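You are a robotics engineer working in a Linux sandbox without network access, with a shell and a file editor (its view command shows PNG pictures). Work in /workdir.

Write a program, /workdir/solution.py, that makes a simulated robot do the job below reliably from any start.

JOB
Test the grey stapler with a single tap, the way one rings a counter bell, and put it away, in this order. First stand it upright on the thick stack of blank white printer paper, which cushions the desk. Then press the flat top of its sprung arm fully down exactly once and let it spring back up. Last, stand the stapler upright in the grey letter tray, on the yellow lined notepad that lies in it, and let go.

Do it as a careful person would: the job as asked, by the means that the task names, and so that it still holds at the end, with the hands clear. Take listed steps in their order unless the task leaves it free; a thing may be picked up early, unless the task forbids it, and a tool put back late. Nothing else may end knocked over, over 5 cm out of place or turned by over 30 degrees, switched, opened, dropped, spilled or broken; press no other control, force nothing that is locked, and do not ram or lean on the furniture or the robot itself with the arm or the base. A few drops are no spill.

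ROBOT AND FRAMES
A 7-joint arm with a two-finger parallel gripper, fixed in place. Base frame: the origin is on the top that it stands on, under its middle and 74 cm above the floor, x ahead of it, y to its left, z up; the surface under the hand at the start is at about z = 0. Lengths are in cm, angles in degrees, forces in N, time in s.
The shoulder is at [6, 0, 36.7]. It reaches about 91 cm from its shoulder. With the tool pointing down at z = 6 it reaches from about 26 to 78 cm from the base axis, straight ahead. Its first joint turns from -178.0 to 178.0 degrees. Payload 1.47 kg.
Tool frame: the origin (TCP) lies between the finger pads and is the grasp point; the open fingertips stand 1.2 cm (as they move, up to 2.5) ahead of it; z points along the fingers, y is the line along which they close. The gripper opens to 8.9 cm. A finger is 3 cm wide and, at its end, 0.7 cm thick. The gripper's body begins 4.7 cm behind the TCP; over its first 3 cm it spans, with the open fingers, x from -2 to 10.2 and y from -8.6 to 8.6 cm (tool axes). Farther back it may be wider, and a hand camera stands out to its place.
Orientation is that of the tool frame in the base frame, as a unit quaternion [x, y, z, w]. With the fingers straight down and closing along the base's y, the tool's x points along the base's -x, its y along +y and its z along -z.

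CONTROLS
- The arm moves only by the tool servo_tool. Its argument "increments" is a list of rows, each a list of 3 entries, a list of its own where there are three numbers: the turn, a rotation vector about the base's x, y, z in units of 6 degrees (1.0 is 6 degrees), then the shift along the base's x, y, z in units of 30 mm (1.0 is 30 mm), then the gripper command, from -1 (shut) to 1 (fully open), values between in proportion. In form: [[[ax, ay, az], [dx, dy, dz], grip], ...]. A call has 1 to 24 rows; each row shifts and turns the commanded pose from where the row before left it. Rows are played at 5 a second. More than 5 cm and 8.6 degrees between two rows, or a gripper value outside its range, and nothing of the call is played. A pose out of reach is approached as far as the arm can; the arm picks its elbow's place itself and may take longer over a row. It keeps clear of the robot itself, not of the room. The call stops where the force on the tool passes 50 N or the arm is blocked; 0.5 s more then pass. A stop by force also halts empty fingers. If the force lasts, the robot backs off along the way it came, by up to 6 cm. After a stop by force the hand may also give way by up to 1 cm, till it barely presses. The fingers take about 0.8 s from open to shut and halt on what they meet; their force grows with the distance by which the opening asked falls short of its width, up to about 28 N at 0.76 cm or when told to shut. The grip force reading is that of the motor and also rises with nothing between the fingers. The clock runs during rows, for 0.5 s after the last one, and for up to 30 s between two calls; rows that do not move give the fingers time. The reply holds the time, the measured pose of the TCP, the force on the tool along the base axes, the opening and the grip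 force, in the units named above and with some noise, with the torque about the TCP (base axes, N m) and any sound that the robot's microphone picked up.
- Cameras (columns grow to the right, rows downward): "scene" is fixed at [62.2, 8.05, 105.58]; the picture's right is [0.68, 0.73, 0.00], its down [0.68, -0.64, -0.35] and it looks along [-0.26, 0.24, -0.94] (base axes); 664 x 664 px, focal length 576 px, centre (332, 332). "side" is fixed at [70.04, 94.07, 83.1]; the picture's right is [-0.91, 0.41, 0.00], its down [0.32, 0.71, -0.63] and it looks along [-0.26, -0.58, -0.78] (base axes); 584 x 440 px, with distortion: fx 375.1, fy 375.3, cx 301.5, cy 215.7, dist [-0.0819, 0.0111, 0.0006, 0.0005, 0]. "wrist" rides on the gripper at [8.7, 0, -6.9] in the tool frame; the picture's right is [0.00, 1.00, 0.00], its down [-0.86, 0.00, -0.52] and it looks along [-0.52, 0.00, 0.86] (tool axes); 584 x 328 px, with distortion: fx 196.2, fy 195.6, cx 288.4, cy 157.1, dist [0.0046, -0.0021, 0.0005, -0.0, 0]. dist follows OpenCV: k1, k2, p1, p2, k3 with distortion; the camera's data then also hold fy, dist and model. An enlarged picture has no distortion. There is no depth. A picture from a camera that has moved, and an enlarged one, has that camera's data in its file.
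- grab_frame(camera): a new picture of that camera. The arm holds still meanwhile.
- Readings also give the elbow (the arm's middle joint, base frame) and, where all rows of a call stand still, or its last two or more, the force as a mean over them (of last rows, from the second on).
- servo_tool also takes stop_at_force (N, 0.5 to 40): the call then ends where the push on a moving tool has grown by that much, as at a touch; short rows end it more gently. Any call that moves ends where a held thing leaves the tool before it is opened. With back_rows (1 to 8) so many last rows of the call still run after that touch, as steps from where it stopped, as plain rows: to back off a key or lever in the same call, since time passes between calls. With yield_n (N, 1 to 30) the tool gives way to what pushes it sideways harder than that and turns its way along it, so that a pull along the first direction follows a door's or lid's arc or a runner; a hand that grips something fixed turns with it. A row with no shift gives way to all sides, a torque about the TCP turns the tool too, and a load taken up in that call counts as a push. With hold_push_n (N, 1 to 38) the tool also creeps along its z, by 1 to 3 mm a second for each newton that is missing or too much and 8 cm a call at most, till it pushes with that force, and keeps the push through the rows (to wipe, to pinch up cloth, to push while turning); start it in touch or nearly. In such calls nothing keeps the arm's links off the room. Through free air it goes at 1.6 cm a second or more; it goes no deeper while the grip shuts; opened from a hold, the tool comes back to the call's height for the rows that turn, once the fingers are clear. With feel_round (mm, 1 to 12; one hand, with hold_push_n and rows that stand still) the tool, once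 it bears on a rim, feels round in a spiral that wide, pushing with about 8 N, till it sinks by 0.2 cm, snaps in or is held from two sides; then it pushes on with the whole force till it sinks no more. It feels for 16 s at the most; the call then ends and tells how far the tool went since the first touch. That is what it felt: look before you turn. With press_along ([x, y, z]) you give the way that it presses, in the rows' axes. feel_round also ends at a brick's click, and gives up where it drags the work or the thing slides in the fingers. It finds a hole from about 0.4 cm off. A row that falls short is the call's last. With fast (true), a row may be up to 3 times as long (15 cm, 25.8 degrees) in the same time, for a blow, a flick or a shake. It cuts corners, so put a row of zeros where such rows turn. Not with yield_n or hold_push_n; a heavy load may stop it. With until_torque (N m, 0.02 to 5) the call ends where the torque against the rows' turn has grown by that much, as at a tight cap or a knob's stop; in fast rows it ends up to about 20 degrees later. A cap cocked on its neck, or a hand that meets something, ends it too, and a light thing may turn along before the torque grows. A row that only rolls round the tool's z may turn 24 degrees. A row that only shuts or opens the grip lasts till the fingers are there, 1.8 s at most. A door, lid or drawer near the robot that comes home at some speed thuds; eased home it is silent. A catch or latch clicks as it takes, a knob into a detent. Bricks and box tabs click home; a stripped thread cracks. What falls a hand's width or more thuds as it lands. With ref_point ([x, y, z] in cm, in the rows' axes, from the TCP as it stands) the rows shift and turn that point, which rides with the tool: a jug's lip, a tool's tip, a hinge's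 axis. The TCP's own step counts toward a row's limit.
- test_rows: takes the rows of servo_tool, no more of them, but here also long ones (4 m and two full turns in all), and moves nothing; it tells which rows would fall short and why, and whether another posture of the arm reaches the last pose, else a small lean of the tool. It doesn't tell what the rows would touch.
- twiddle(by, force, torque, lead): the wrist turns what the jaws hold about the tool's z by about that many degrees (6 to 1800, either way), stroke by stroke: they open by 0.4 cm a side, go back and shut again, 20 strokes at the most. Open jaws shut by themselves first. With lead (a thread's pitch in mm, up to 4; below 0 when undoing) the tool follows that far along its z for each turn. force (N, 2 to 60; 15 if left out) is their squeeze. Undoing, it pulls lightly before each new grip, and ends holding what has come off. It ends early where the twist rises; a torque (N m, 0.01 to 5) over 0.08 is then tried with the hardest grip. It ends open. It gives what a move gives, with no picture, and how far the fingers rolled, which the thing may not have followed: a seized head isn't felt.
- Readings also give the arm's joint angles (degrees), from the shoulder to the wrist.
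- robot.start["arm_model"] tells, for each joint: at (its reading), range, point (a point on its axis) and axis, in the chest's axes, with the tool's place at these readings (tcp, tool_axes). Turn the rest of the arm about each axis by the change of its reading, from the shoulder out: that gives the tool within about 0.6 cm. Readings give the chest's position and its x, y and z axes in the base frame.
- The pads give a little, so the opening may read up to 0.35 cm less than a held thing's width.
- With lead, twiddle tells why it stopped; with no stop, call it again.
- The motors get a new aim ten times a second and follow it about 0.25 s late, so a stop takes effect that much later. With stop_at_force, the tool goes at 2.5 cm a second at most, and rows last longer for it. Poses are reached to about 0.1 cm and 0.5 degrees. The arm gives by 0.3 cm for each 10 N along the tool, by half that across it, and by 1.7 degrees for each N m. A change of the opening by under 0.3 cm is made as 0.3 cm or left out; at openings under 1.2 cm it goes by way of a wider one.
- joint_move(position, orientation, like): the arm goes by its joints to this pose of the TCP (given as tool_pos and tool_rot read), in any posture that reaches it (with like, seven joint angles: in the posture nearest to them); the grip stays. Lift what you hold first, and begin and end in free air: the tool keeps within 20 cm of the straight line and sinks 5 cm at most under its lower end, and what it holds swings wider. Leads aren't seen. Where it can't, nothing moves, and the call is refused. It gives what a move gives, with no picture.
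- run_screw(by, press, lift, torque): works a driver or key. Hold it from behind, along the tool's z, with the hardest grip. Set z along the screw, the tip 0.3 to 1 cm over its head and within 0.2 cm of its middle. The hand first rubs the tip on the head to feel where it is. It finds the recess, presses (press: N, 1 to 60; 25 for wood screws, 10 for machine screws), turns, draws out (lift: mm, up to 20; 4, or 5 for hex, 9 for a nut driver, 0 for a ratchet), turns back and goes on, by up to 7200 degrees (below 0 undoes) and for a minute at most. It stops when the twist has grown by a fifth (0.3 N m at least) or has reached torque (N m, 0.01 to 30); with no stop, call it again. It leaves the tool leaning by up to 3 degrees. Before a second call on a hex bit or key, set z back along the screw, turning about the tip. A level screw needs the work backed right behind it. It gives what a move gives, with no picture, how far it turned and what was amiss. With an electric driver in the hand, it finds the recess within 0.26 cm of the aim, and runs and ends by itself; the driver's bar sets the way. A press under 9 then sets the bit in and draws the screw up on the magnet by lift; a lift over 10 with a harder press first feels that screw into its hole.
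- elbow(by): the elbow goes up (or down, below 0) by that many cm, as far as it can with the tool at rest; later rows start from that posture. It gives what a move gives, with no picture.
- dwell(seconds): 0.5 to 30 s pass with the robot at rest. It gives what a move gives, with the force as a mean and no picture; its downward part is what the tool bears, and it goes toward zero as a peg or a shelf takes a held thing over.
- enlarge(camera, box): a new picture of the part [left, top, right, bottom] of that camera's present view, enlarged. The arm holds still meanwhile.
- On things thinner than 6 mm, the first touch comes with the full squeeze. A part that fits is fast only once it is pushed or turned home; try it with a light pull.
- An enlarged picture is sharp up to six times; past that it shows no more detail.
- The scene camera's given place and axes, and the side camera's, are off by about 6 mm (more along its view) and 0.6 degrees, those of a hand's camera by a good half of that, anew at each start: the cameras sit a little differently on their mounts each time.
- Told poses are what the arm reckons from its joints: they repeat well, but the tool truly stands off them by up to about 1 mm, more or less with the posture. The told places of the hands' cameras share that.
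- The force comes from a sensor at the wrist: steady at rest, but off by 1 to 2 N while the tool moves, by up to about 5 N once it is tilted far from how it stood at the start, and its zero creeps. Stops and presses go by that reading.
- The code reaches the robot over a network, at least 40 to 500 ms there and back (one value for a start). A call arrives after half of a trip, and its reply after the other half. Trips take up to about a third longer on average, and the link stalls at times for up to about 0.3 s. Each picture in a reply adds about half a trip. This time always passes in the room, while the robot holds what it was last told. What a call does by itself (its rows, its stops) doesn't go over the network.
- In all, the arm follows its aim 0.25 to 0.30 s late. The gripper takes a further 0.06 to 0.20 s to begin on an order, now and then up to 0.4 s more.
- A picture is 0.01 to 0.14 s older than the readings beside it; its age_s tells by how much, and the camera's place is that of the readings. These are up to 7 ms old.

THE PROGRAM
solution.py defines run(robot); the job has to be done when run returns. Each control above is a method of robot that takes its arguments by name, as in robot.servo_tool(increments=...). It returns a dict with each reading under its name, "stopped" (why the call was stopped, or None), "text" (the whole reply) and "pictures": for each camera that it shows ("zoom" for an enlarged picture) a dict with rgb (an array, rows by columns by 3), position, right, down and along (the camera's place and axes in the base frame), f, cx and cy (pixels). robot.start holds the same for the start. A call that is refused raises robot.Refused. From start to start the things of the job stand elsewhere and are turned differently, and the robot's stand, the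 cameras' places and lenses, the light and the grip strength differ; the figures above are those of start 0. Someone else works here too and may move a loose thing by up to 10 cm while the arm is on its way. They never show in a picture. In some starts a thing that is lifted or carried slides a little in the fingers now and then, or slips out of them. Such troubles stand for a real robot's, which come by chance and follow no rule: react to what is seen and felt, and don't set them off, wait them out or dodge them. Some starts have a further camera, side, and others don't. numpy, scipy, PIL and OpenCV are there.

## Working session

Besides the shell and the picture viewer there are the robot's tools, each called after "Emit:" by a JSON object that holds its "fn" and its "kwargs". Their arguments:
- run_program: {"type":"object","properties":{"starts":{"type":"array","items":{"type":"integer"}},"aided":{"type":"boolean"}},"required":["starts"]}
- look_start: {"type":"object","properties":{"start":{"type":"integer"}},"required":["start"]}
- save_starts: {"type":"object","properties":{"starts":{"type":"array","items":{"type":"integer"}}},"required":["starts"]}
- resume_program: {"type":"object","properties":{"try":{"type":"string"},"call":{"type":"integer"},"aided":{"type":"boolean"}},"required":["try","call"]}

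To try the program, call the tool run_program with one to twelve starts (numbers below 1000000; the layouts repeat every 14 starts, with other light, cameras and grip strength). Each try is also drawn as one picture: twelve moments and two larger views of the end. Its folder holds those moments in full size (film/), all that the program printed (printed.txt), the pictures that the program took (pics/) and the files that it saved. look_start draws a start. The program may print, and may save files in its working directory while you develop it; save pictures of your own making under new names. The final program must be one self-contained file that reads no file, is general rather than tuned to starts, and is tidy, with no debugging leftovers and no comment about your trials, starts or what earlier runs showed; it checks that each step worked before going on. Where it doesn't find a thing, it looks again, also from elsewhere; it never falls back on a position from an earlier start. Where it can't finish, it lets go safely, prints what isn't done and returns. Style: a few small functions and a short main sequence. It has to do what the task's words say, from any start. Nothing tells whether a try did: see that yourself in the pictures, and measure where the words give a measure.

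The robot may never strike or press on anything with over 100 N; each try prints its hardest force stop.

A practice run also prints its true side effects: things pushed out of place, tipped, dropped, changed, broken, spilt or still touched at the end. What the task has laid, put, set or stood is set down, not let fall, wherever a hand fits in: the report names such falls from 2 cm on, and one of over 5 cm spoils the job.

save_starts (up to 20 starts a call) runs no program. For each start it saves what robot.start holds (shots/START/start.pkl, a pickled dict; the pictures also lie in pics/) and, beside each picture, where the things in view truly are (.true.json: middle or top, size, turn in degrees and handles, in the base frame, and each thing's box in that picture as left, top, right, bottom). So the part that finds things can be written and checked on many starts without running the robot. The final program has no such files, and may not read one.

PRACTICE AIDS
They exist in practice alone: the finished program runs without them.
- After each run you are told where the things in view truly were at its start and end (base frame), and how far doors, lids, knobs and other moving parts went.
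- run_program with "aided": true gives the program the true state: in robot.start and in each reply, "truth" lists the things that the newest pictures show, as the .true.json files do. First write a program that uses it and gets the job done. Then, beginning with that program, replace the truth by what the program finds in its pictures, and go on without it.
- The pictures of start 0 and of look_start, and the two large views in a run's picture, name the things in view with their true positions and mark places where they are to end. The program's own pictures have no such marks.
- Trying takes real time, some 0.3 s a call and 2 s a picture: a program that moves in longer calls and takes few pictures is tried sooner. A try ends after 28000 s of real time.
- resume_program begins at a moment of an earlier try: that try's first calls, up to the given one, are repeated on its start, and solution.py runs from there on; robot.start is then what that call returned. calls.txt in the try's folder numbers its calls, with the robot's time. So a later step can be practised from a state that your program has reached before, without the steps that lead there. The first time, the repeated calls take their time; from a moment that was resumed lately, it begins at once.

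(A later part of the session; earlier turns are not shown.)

```bash
cd /workdir; mkdir -p dev; cat > dev/common.py <<'E'
import json,pickle,numpy as np,cv2,glob,os
def load(s): return pickle.load(open(f'/workdir/shots/{s}/start.pkl','rb'))
def truth(s):
    out={}
    for f in glob.glob(f'/workdir/shots/{s}/pics/*.true.json'):
        for t in json.load(open(f))['things']: out.setdefault(t['name'],t)
    return out
def montage(ims,cols,path,size=None):
    if size: ims=[cv2.resize(i,size,interpolation=cv2.INTER_AREA) for i in ims]
    ims=[i if i.ndim==3 else np.dstack([i]*3) for i in ims]
    h=max(i.shape[0] for i in ims); w=max(i.shape[1] for i in ims)
    rows=(len(ims)+cols-1)//cols
    M=np.zeros((rows*h,cols*w,3),np.uint8)
    for k,i in enumerate(ims): M[k//cols*h:k//cols*h+i.shape[0],k%cols*w:k%cols*w+i.shape[1]]=i
    cv2.imwrite(path,M[...,::-1])
def label(im,t):
    im=np.ascontiguousarray(im).copy(); cv2.putText(im,str(t),(5,25),0,0.9,(255,0,0),2); return im
E
cd dev; python3 - <<'E'
from common import *
for s in range(20):
    d=load(s);t=truth(s)
    print(s,d['tool_pos'],'|',[(n[:9],t[n].get('centre',t[n].get('top')),t[n]['yaw'],t[n]['size']) for n in ['stapler','printer paper stack','letter tray']], list(d['pictures']), d['pictures']['scene']['position'],d['pictures']['scene']['f'])
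montage([label(load(s)['pictures']['scene']['rgb'],s) for s in range(0,9)],3,'m1.png')
montage([label(load(s)['pictures']['scene']['rgb'],s) for s in range(9,18)],3,'m2.png')
E
```

```text
0 [22.5, 40.48, 32.34] | [('stapler', [33.6, 22.4, 1.6], 55.0, [15.0, 3.8, 3.2]), ('printer p', [46.8, 39.2, 0.6], -120.0, [14.9, 21.1, 1.2]), ('letter tr', [67.2, 53.0, 0.4], -135.0, [24.0, 33.0])] ['scene', 'wrist', 'side'] [ 62.2    8.05 105.58] 575.6
1 [33.1, 26.59, 28.73] | [('stapler', [24.5, 29.6, 1.6], -54.0, [15.0, 3.8, 3.2]), ('printer p', [43.8, 33.9, 0.6], -45.0, [14.9, 21.1, 1.2]), ('letter tr', [60.1, 53.0, 0.4], -135.0, [24.0, 33.0])] ['scene', 'wrist', 'side'] [ 27.69  61.13 103.78] 694.8
2 [47.08, 3.23, 31.23] | [('stapler', [43.5, 43.0, 1.6], -27.0, [15.0, 3.8, 3.2]), ('printer p', [36.9, 22.1, 0.6], -35.0, [14.9, 21.1, 1.2]), ('letter tr', [63.6, 49.5, 0.4], -135.0, [24.0, 33.0])] ['scene', 'wrist', 'side'] [ 43.05  18.76 107.36] 761.5
3 [46.13, 3.53, 26.19] | [('stapler', [29.3, 32.0, 1.6], 62.0, [15.0, 3.8, 3.2]), ('printer p', [50.1, 37.8, 0.6], -130.0, [14.9, 21.1, 1.2]), ('letter tr', [67.2, 53.0, 0.4], -135.0, [24.0, 33.0])] ['scene', 'wrist', 'side'] [ 58.53  21.33 110.03] 619.5
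4 [39.27, 23.73, 25.13] | [('stapler', [32.5, 20.3, 1.6], -97.0, [15.0, 3.8, 3.2]), ('printer p', [49.3, 40.0, 0.6], -133.0, [14.9, 21.1, 1.2]), ('letter tr', [67.2, 53.0, 0.4], -135.0, [24.0, 33.0])] ['scene', 'wrist', 'side'] [ 36.61  81.44 136.45] 912.2
5 [36.41, 14.46, 33.74] | [('stapler', [31.4, 27.2, 1.6], -66.0, [15.0, 3.8, 3.2]), ('printer p', [48.6, 34.0, 0.6], 131.0, [14.9, 21.1, 1.2]), ('letter tr', [67.2, 53.0, 0.4], -135.0, [24.0, 33.0])] ['scene', 'wrist', 'side'] [ 80.35  48.39 102.23] 725.0
6 [39.72, 25.44, 26.38] | [('stapler', [25.2, 36.1, 1.6], -136.0, [15.0, 3.8, 3.2]), ('printer p', [38.9, 27.9, 0.6], -48.0, [14.9, 21.1, 1.2]), ('letter tr', [63.6, 49.5, 0.4], -135.0, [24.0, 33.0])] ['scene', 'wrist', 'side'] [ 18.08  31.29 102.97] 673.7
7 [32.97, -16.15, 29.15] | [('stapler', [51.5, 8.8, 1.6], -147.0, [15.0, 3.8, 3.2]), ('printer p', [53.7, -6.9, 0.6], 87.0, [14.9, 21.1, 1.2]), ('letter tr', [90.0, -5.0, 0.4], 180.0, [24.0, 33.0])] ['scene', 'wrist', 'side'] [ 79.11  17.04 103.85] 620.0
8 [47.96, 6.61, 31.22] | [('stapler', [44.6, 50.4, 1.6], -93.0, [15.0, 3.8, 3.2]), ('printer p', [54.4, 37.5, 0.6], -45.0, [14.9, 21.1, 1.2]), ('letter tr', [70.7, 56.6, 0.4], -135.0, [24.0, 33.0])] ['scene', 'wrist', 'side'] [ 45.61  30.85 100.78] 856.8
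9 [46.59, 1.13, 32.21] | [('stapler', [37.3, 45.4, 1.6], -11.0, [15.0, 3.8, 3.2]), ('printer p', [50.9, 34.0, 0.6], -45.0, [14.9, 21.1, 1.2]), ('letter tr', [67.2, 53.0, 0.4], -135.0, [24.0, 33.0])] ['scene', 'wrist', 'side'] [ 63.85  18.58 100.16] 723.5
10 [39.52, 14.72, 34.37] | [('stapler', [22.1, 27.3, 1.6], -76.0, [15.0, 3.8, 3.2]), ('printer p', [48.6, 28.3, 0.6], -140.0, [14.9, 21.1, 1.2]), ('letter tr', [63.6, 49.5, 0.4], -135.0, [24.0, 33.0])] ['scene', 'wrist', 'side'] [ 25.71  18.82 107.96] 586.3
11 [19.57, 41.71, 34.37] | [('stapler', [29.8, 40.9, 1.6], 43.0, [15.0, 3.8, 3.2]), ('printer p', [37.0, 28.4, 0.6], 135.0, [14.9, 21.1, 1.2]), ('letter tr', [60.1, 53.0, 0.4], -135.0, [24.0, 33.0])] ['scene', 'wrist', 'side'] [58.    6.97 97.62] 678.4
12 [8.93, 36.45, 32.88] | [('stapler', [32.2, 40.2, 1.6], 11.0, [15.0, 3.8, 3.2]), ('printer p', [50.9, 34.0, 0.6], -45.0, [14.9, 21.1, 1.2]), ('letter tr', [67.2, 53.0, 0.4], -135.0, [24.0, 33.0])] ['scene', 'wrist', 'side'] [ 40.82  12.23 100.35] 675.1
13 [22.44, 44.25, 29.09] | [('stapler', [36.1, 52.9, 1.6], 23.0, [15.0, 3.8, 3.2]), ('printer p', [41.0, 37.3, 0.6], 138.0, [14.9, 21.1, 1.2]), ('letter tr', [63.6, 56.6, 0.4], -135.0, [24.0, 33.0])] ['scene', 'wrist', 'side'] [ 60.42  48.08 101.71] 829.0
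14 [20.64, 37.5, 24.17] | [('stapler', [33.6, 22.4, 1.6], 55.0, [15.0, 3.8, 3.2]), ('printer p', [46.8, 39.2, 0.6], -120.0, [14.9, 21.1, 1.2]), ('letter tr', [67.2, 53.0, 0.4], -135.0, [24.0, 33.0])] ['scene', 'wrist', 'side'] [ 72.82  19.66 105.46] 623.3
15 [30.24, 35.83, 34.6] | [('stapler', [24.5, 29.6, 1.6], -54.0, [15.0, 3.8, 3.2]), ('printer p', [43.8, 33.9, 0.6], -45.0, [14.9, 21.1, 1.2]), ('letter tr', [60.1, 53.0, 0.4], -135.0, [24.0, 33.0])] ['scene', 'wrist', 'side'] [ 60.07   6.22 102.59] 638.2
16 [23.14, 38.7, 28.47] | [('stapler', [43.6, 43.0, 1.6], -27.0, [15.0, 3.8, 3.2]), ('printer p', [36.9, 22.1, 0.6], -35.0, [14.9, 21.1, 1.2]), ('letter tr', [63.6, 49.5, 0.4], -135.0, [24.0, 33.0])] ['scene', 'wrist', 'side'] [ 69.05  38.91 102.83] 843.6
17 [44.59, 29.39, 32.54] | [('stapler', [29.3, 32.0, 1.6], 62.0, [15.0, 3.8, 3.2]), ('printer p', [50.1, 37.8, 0.6], -130.0, [14.9, 21.1, 1.2]), ('letter tr', [67.2, 53.0, 0.4], -135.0, [24.0, 33.0])] ['scene', 'wrist', 'side'] [ 48.27  67.44 103.57] 606.2
18 [46.09, 4.35, 26.59] | [('stapler', [32.5, 20.3, 1.6], -97.0, [15.0, 3.8, 3.2]), ('printer p', [49.3, 40.0, 0.6], -133.0, [14.9, 21.1, 1.2]), ('letter tr', [67.2, 53.0, 0.4], -135.0, [24.0, 33.0])] ['scene', 'wrist', 'side'] [ 37.57  18.61 111.4 ] 677.0
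19 [9.76, 40.4, 34.74] | [('stapler', [31.4, 27.2, 1.6], -66.0, [15.0, 3.8, 3.2]), ('printer p', [48.6, 33.9, 0.6], 131.0, [14.9, 21.1, 1.2]), ('letter tr', [67.2, 53.0, 0.4], -135.0, [24.0, 33.0])] ['scene', 'wrist', 'side'] [ 58.56  19.53 104.25] 609.3
```

View /workdir/dev/m1.png

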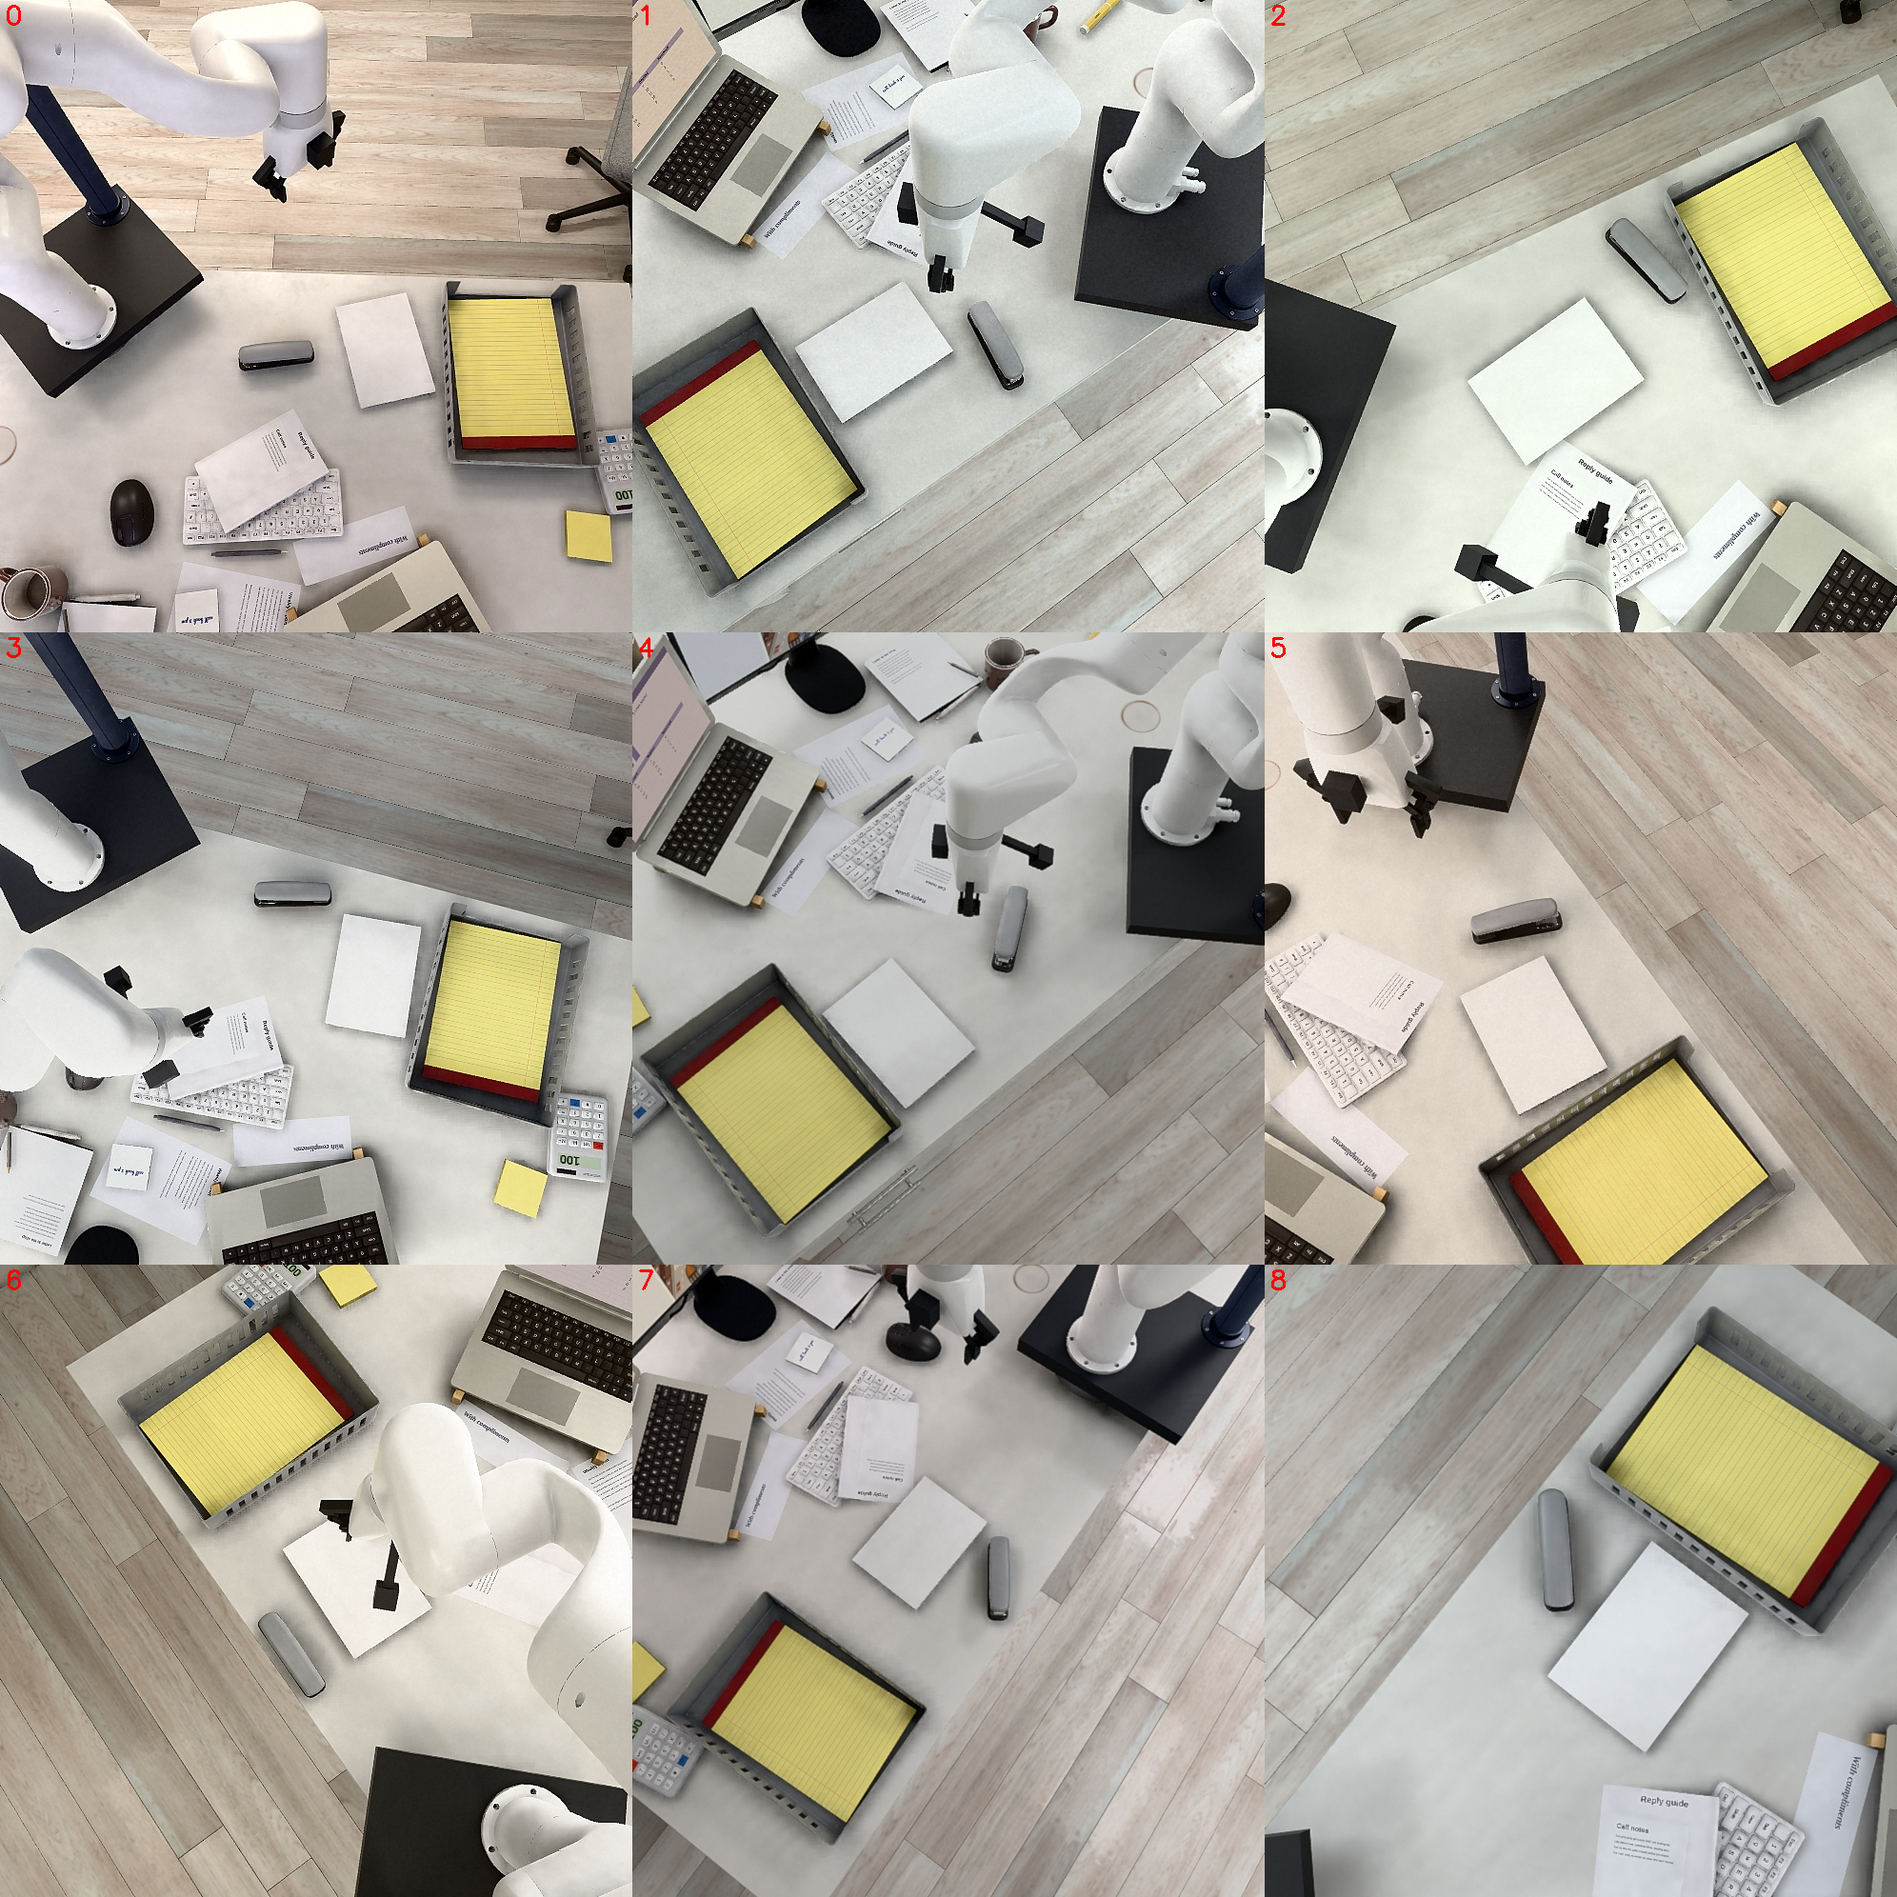

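View /workdir/dev/m2.png

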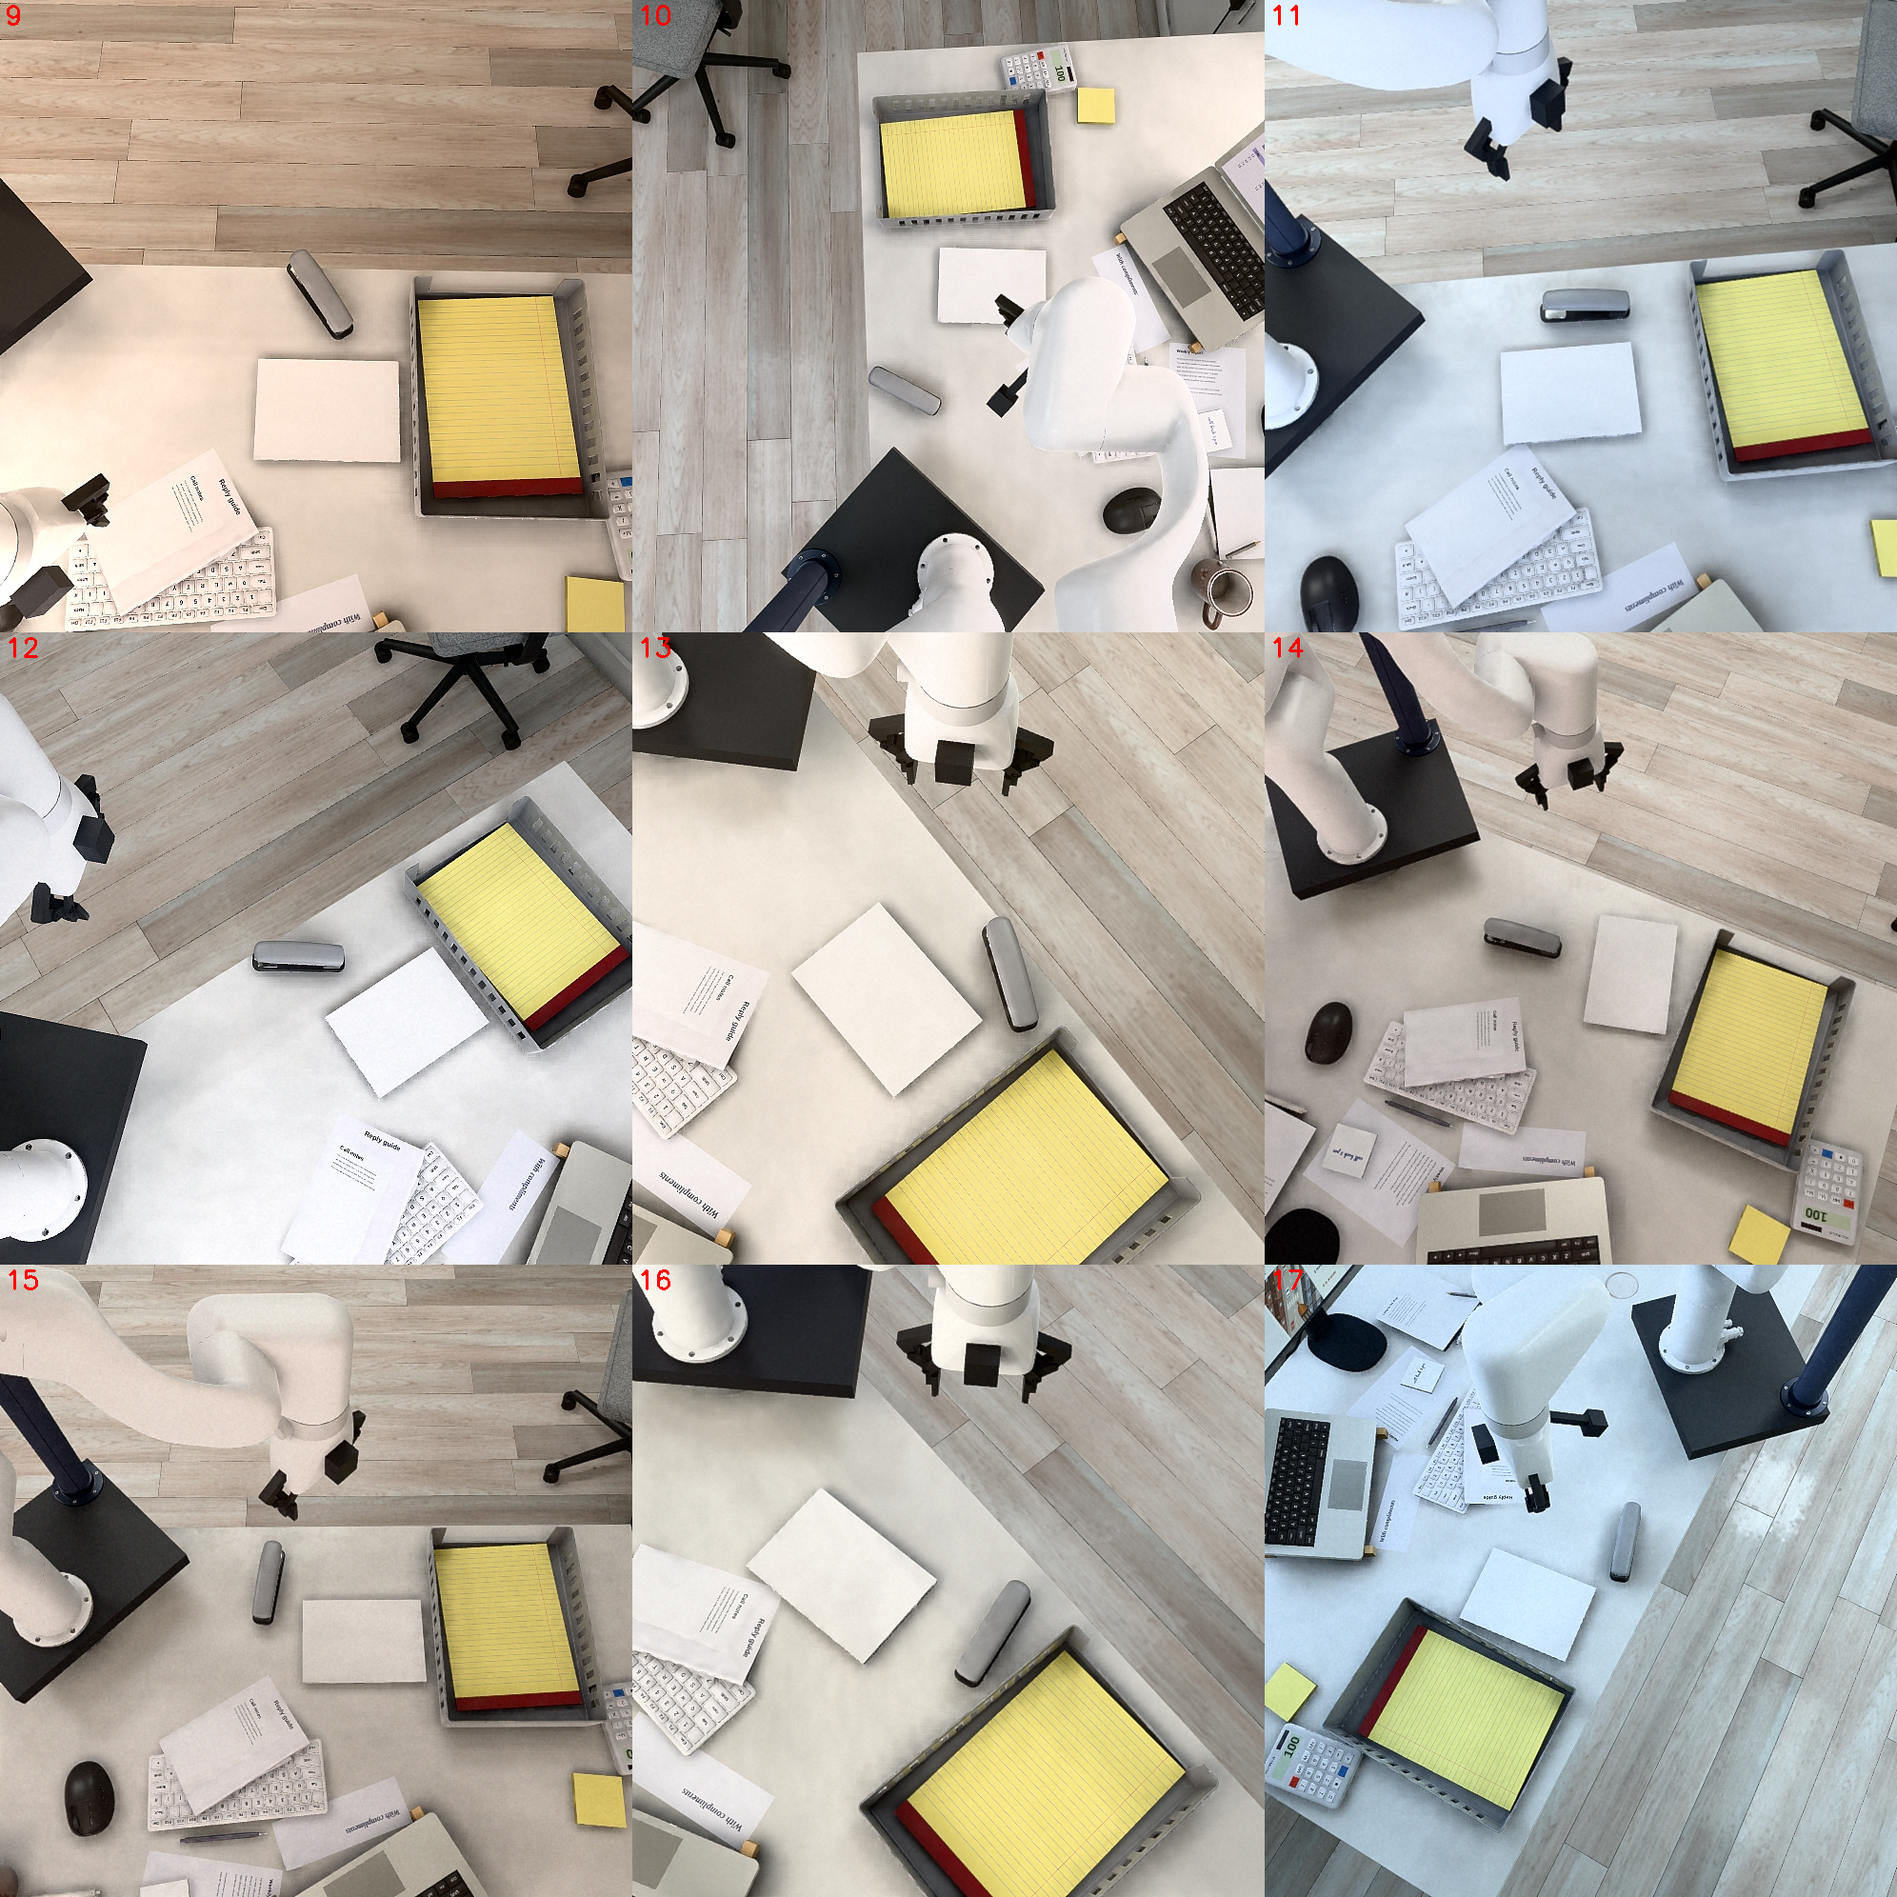

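```bash
cd /workdir; cat > solution.py <<'E'
import numpy as np, pickle
from scipy.spatial.transform import Rotation as Rot
def proj(p,P):
    d=np.array(P)-p['position']; z=d@p['along']
    return np.array([p['cx']+p['f']*(d@p['right'])/z,p['cy']+p['f']*(d@p['down'])/z])
def frame(yaw,tilt=0):
    # fingers lean out toward heading yaw; camera on the near side
    return Rot.from_euler('z',yaw,degrees=True)*Rot.from_euler('y',180-tilt,degrees=True)
def go(robot,st,pos,R,grip):
    p0=np.array(st['tool_pos']);R0=Rot.from_quat(st['tool_rot'])
    dp=np.array(pos)-p0; dr=(R*R0.inv()).as_rotvec(degrees=True)
    n=int(max(1,np.ceil(np.linalg.norm(dp)/3),np.ceil(np.linalg.norm(dr)/8)))
    rows=[[list(dr/n/6),list(dp/n/3),grip]]*n
    for i in range(0,n,24): st=robot.servo_tool(increments=rows[i:i+24])
    return st
def run(robot):
    st=robot.start
    T={t['name']:t for t in st['truth']}
    c=np.array(T['stapler']['centre']);yaw=T['stapler']['yaw']
    for cam in ('scene','side'):
        u=proj(st['pictures'][cam],c+[0,0,1])
        r=robot.enlarge(camera=cam,box=[int(u[0]-55),int(u[1]-55),int(u[0]+55),int(u[1]+55)])
        print(r['text'], {k:(v if k!='rgb' else v.shape) for k,v in r['pictures']['zoom'].items()})
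    h=np.array([np.cos(np.radians(yaw)),np.sin(np.radians(yaw)),0])
    st=go(robot,st,c+[0,0,22]-5*h,frame(yaw),1)
    print(st['text'],list(st['pictures']),list(st))
    r=robot.grab_frame(camera='wrist')
    u=proj(r['pictures']['wrist'],c+[0,0,1])
    r=robot.enlarge(camera='wrist',box=[int(u[0]-70),int(u[1]-70),int(u[0]+70),int(u[1]+70)])
    print({k:(v if k!='rgb' else v.shape) for k,v in r['pictures']['zoom'].items()})
    y2=yaw-90
    h2=np.array([np.cos(np.radians(y2)),np.sin(np.radians(y2)),0])
    st=go(robot,st,c+[0,0,10]-14*h2,frame(y2,25),1)
    r=robot.grab_frame(camera='wrist')
    u=proj(r['pictures']['wrist'],c+[0,0,1])
    r=robot.enlarge(camera='wrist',box=[int(u[0]-75),int(u[1]-45),int(u[0]+75),int(u[1]+45)])
    st=go(robot,st,c+[0,0,22],frame(40,0),1)
    r=robot.test_rows(increments=[[[0,0,0],[10,10,-5],1]])
    print(r)
    t=np.array(T['letter tray']['top'])
    for cam in ('scene','side'):
        u=proj(robot.start['pictures'][cam],t+[0,0,1])
        r=robot.enlarge(camera=cam,box=[max(0,int(u[0]-120)),int(u[1]-120),int(u[0]+120),int(u[1]+120)])
E
```

```text
(no output)
```

Emit:
{"fn": "run_program", "kwargs": {"starts": [0], "aided": true}}

```text
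start 0: the program ran to its end; ended at 10 s after 12 calls; force stops 0; side effects: none; picture: runs/002_start0/film.png
truly, at the start (base frame, cm): stapler middle [33.6, 22.4, 1.6], turned 55.0 degrees; printer paper stack middle [46.8, 39.2, 0.6], turned -120.0 degrees; stapler arm middle [33.7, 22.5, 4.1], turned to -0.0 degrees (shut 0.0, open 9.0); letter tray top [67.2, 53.0, 0.4], turned -135.0 degrees
truly, at the end (base frame, cm): stapler middle [33.6, 22.4, 1.6], turned 55.0 degrees; printer paper stack middle [46.8, 39.2, 0.6], turned -120.0 degrees; stapler arm middle [33.7, 22.5, 4.1], turned to -0.0 degrees (shut 0.0, open 9.0); letter tray top [67.2, 53.0, 0.4], turned -135.0 degrees; booklet middle [47.8, 6.3, 0.7], its own corners [[38.5, -2.3, 0.3], [39.3, -2.5, 0.5], [44.0, 17.9, 0.1], [43.3, 18.1, 0.0]], 52% lying open; note sheet middle [47.4, 4.7, 0.9], its own corners [[38.6, -1.7, 0.3], [51.5, -5.4, 1.2], [56.3, 11.1, 1.2], [43.3, 14.8, 0.1]], 100% lying open; control key middle [57.4, 14.8, 0.6], slid to -0.0 (shut 0.0, open 0.1); letter z key middle [56.3, 10.5, 0.7], slid to -0.0 (shut 0.0, open 0.1); left shift key middle [58.3, 12.9, 0.7], slid to -0.0 (shut 0.0, open 0.1); letter f key middle [54.7, 5.6, 0.8], slid to -0.0 (shut 0.0, open 0.1); down arrow key middle [42.7, -2.9, 0.6], slid to -0.0 (shut 0.0, open 0.1); letter d key middle [55.9, 7.1, 0.8], slid to -0.0 (shut 0.0, open 0.1); letter s key middle [57.1, 8.5, 0.8], slid to -0.0 (shut 0.0, open 0.1); letter a key middle [58.4, 10.0, 0.8], slid to -0.0 (shut 0.0, open 0.1); right arrow key middle [41.3, -4.5, 0.6], slid to -0.0 (shut 0.0, open 0.1); caps lock key middle [60.0, 12.0, 0.8], slid to -0.0 (shut 0.0, open 0.1)
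truly, parts that move: stapler arm turns from 0 (shut) to 9 (open) degrees: -0 at the start, -0 to -0 on the way, -0 at the end; down arrow key slides from 0 (shut) to 1 (open) mm: -0 at the start, -0 to -0 on the way, -0 at the end; right arrow key slides from 0 (shut) to 1 (open) mm: -0 at the start, -0 to -0 on the way, -0 at the end; up arrow key slides from 0 (shut) to 1 (open) mm: -0 at the start, -0 to -0 on the way, -0 at the end; letter z key slides from 0 (shut) to 1 (open) mm: -0 at the start, -0 to -0 on the way, -0 at the end; right shift key slides from 0 (shut) to 1 (open) mm: -0 at the start, -0 to -0 on the way, -0 at the end; control key slides from 0 (shut) to 1 (open) mm: -0 at the start, -0 to -0 on the way, -0 at the end; letter f key slides from 0 (shut) to 1 (open) mm: -0 at the start, -0 to -0 on the way, -0 at the end
[[31.3, 19.1, 5.6]], 'moves': 'turns', 'axis': [0.82, -0.57, 0.0], 'pivot': [37.0, 27.2, 2.4], 'now': -0.0, 'shut_open': [0.0, 9.0]}, {'name': 'letter tray', 'top': [67.2, 53.0, 0.4], 'size': [24.0, 33.0], 'yaw': -135.0}, {'name': 'booklet', 'centre': [47.8, 6.3, 0.7], 'corners': [[51.9, -5.4, 1.2], [56.7, 15.0, 0.7], [43.3, 18.1, 0.0], [38.5, -2.3, 0.3]], 'top_z': 1.9, 'own_corners': [[38.5, -2.3, 0.3], [39.3, -2.5, 0.5], [44.0, 17.9, 0.1], [43.3, 18.1, 0.0]], 'lies_open': 0.52}, {'name': 'note sheet', 'centre': [47.4, 4.7, 0.9], 'corners': [[51.5, -5.4, 1.2], [56.3, 11.1, 1.2], [43.3, 14.8, 0.1], [38.6, -1.7, 0.3]], 'top_z': 1.4, 'own_corners': [[38.6, -1.7, 0.3], [51.5, -5.4, 1.2], [56.3, 11.1, 1.2], [43.3, 14.8, 0.1]], 'lies_open': 1.0}, {'name': 'control key', 'centre': [57.4, 14.8, 0.6], 'handles': [[57.4, 14.8, 0.7]], 'moves': 'slides', 'axis': [0.04, -0.03, -1.0], 'now': -0.0, 'shut_open': [0.0, 0.1]}, {'name': 'letter z key',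 'centre': [56.3, 10.5, 0.7], 'handles': [[56.3, 10.5, 0.8]], 'moves': 'slides', 'axis': [0.04, -0.03, -1.0], 'now': -0.0, 'shut_open': [0.0, 0.1]}, {'name': 'left shift key', 'centre': [58.3, 12.9, 0.7], 'handles': [[58.3, 12.9, 0.8]], 'moves': 'slides', 'axis': [0.04, -0.03, -1.0], 'now': -0.0, 'shut_open': [0.0, 0.1]}, {'name': 'letter f key', 'centre': [54.7, 5.6, 0.8], 'handles': [[54.7, 5.6, 0.9]], 'moves': 'slides', 'axis': [0.04, -0.03, -1.0], 'now': -0.0, 'shut_open': [0.0, 0.1]}, {'name': 'down arrow key', 'centre': [42.7, -2.9, 0.6], 'handles': [[42.7, -2.9, 0.7]], 'moves': 'slides', 'axis': [0.04, -0.03, -1.0], 'now': -0.0, 'shut_open': [0.0, 0.1]}, {'name': 'letter d key', 'centre': [55.9, 7.1, 0.8], 'handles': [[55.9, 7.1, 0.9]], 'moves': 'slides', 'axis': [0.04, -0.03, -1.0], 'now': -0.0, 'shut_open': [0.0, 0.1]}, {'name': 'letter s key', 'centre': [57.1, 8.5, 0.8], 'handles': [[57.1, 8.5, 0.9]], 'moves': 'slides', 'axis': [0.04, -0.03, -1.0], 'now': -0.0, 'shut_open': [0.0, 0.1]}, {'name': 'letter a key', 'centre': [58.4, 10.0, 0.8], 'handles': [[58.4, 10.0, 0.9]], 'moves': 'slides', 'axis': [0.04, -0.03, -1.0], 'now': -0.0, 'shut_open': [0.0, 0.1]}, {'name': 'right arrow key', 'centre': [41.3, -4.5, 0.6], 'handles': [[41.3, -4.5, 0.7]], 'moves': 'slides', 'axis': [0.04, -0.03, -1.0], 'now': -0.0, 'shut_open': [0.0, 0.1]}, {'name': 'caps lock key', 'centre': [60.0, 12.0, 0.8], 'handles': [[60.0, 12.0, 0.9]], 'moves': 'slides', 'axis': [0.04, -0.03, -1.0], 'now': -0.0, 'shut_open': [0.0, 0.1]}], 'pictures': {}}
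```

```bash
cd /workdir/runs/002_start0; ls . pics film; cut -c1-700 printed.txt; cat calls.txt | cut -c1-200
```

```text
.:
calls.txt
film
film.png
pics
printed.txt
solution.py

film:
00_0s.png
01_0s.png
02_0s.png
03_6s.png
04_6s.png
05_6s.png
06_6s.png
07_6s.png
08_6s.png
09_10s.png
10_10s.png
11_10s.png

pics:
000_scene.json
000_scene.png
000_side.json
000_side.png
000_wrist.json
000_wrist.png
001_zoom.json
001_zoom.png
002_zoom.json
002_zoom.png
004_wrist.json
004_wrist.png
005_zoom.json
005_zoom.png
008_wrist.json
008_wrist.png
009_zoom.json
009_zoom.png
012_zoom.json
012_zoom.png
013_zoom.json
013_zoom.png
6.04 times; it has an f, cx and cy of its own {'position': array([ 62.2 ,   8.05, 105.58]), 'right': array([0.6826, 0.7308, 0.    ]), 'down': array([ 0.6839, -0.6388, -0.3524]), 'along': array([-0.2575,  0.2405, -0.9358]), 'f': 3474.7, 'cx': 627.8, 'cy': 90.5, 'age_s': 0.045, 'rgb': (664, 664, 3)}
4.00 times; it has an f, cx and cy of its own {'position': array([70.04, 94.07, 83.1 ]), 'right': array([-0.9114,  0.4115,  0.    ]), 'down': array([ 0.3191,  0.7069, -0.6313]), 'along': array([-0.2597, -0.5753, -0.7756]), 'f': 1500.1, 'cx': 245.5, 'cy': 377.6, 'age_s': 0.045, 'rgb': (443, 584, 3)}
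time: 2.7
tool_pos: [30.67, 18.37, 23.56]
tool_rot: [-0.465, 0.885, 0.002, 0.0]
contact_force: [0.2, -0.2, 0.0]
ft_torque: [0.04, 0.04, 0.0]
finger_gap: 8.88
finger_force: 0.1
joint angles: [81.6, -34.0, -45.6, 155.4, -29.4, 53.6, -175.6]
elbow: [7.79, -13.7, 63.1]
joints allow a turn about the tool's z of: [360.0, -30.0]
chest position: [0.01, -0.01, 36.71]
chest axes: [[1.0, 0.0, 0.0], [0.0, 1.0, 0.0], [0.0, 0.0, 1.0]] [] ['stopped', 'text', 'time', 'tool_pos', 'tool_rot', 'contact_force', 'ft_torque', 'finger_gap', 'finger_force', 'joint angles', 'elbow', "joints allow a turn about the tool's z of", 'chest position', 'chest axes', 'truth', 'pictures']
{'position': array([25.69, 11.19, 30.62]), 'right': array([-0.8215,  0.5703,  0.0025]), 'down': array([0.4882, 0.701 , 0.5198]), 'along': array([ 0.2947,  0.4282, -0.8543]), 'f': 457.4, 'cx': 295.2, 'cy': 205.9, 'age_s': 0.024, 'rgb': (327, 584, 3)}
{'stopped': None, 'text': 'would fall short: row 1 (row 1: joint 1 at its end (1 is at the shoulder); short by 16.1 cm and 0.0 degrees; no clear posture reaches the last pose from here; it does with the tool turned by [19.0, -23.0, 0.0] degrees about the base axes)', 'would fall short': 'row 1 (row 1: joint 1 at its end (1 is at the shoulder); short by 16.1 cm and 0.0 degrees; no clear posture reaches the last pose from here; it does with the tool turned by [19.0, -23.0, 0.0] degrees about the base axes)', 'truth': [{'name': 'stapler', 'centre': [33.6, 22.4, 1.6], 'size': [15.0, 3.8, 3.2], 'yaw': 55.0, 'tilt': 0, 'foot_top_z': [0.0, 3.2]}, {'name': 'printer paper stack', 'centre': [46.8, 39.
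1 0.1 s enlarge
2 0.2 s enlarge
3 2.7 s servo_tool
4 2.9 s grab_frame
5 3.0 s enlarge
6 6.1 s servo_tool
7 6.2 s grab_frame
8 6.3 s enlarge
9 9.1 s servo_tool
10 9.2 s test_rows
11 9.3 s enlarge
12 9.6 s enlarge
```

```bash
cd /workdir/dev; python3 - <<'E'
from common import *
fs=['001_zoom','002_zoom','004_wrist','005_zoom','008_wrist','009_zoom','012_zoom','013_zoom']
montage([cv2.imread(f'../runs/002_start0/pics/{f}.png')[...,::-1] for f in fs],3,'m1.png')
E
```

```text
(no output)
```

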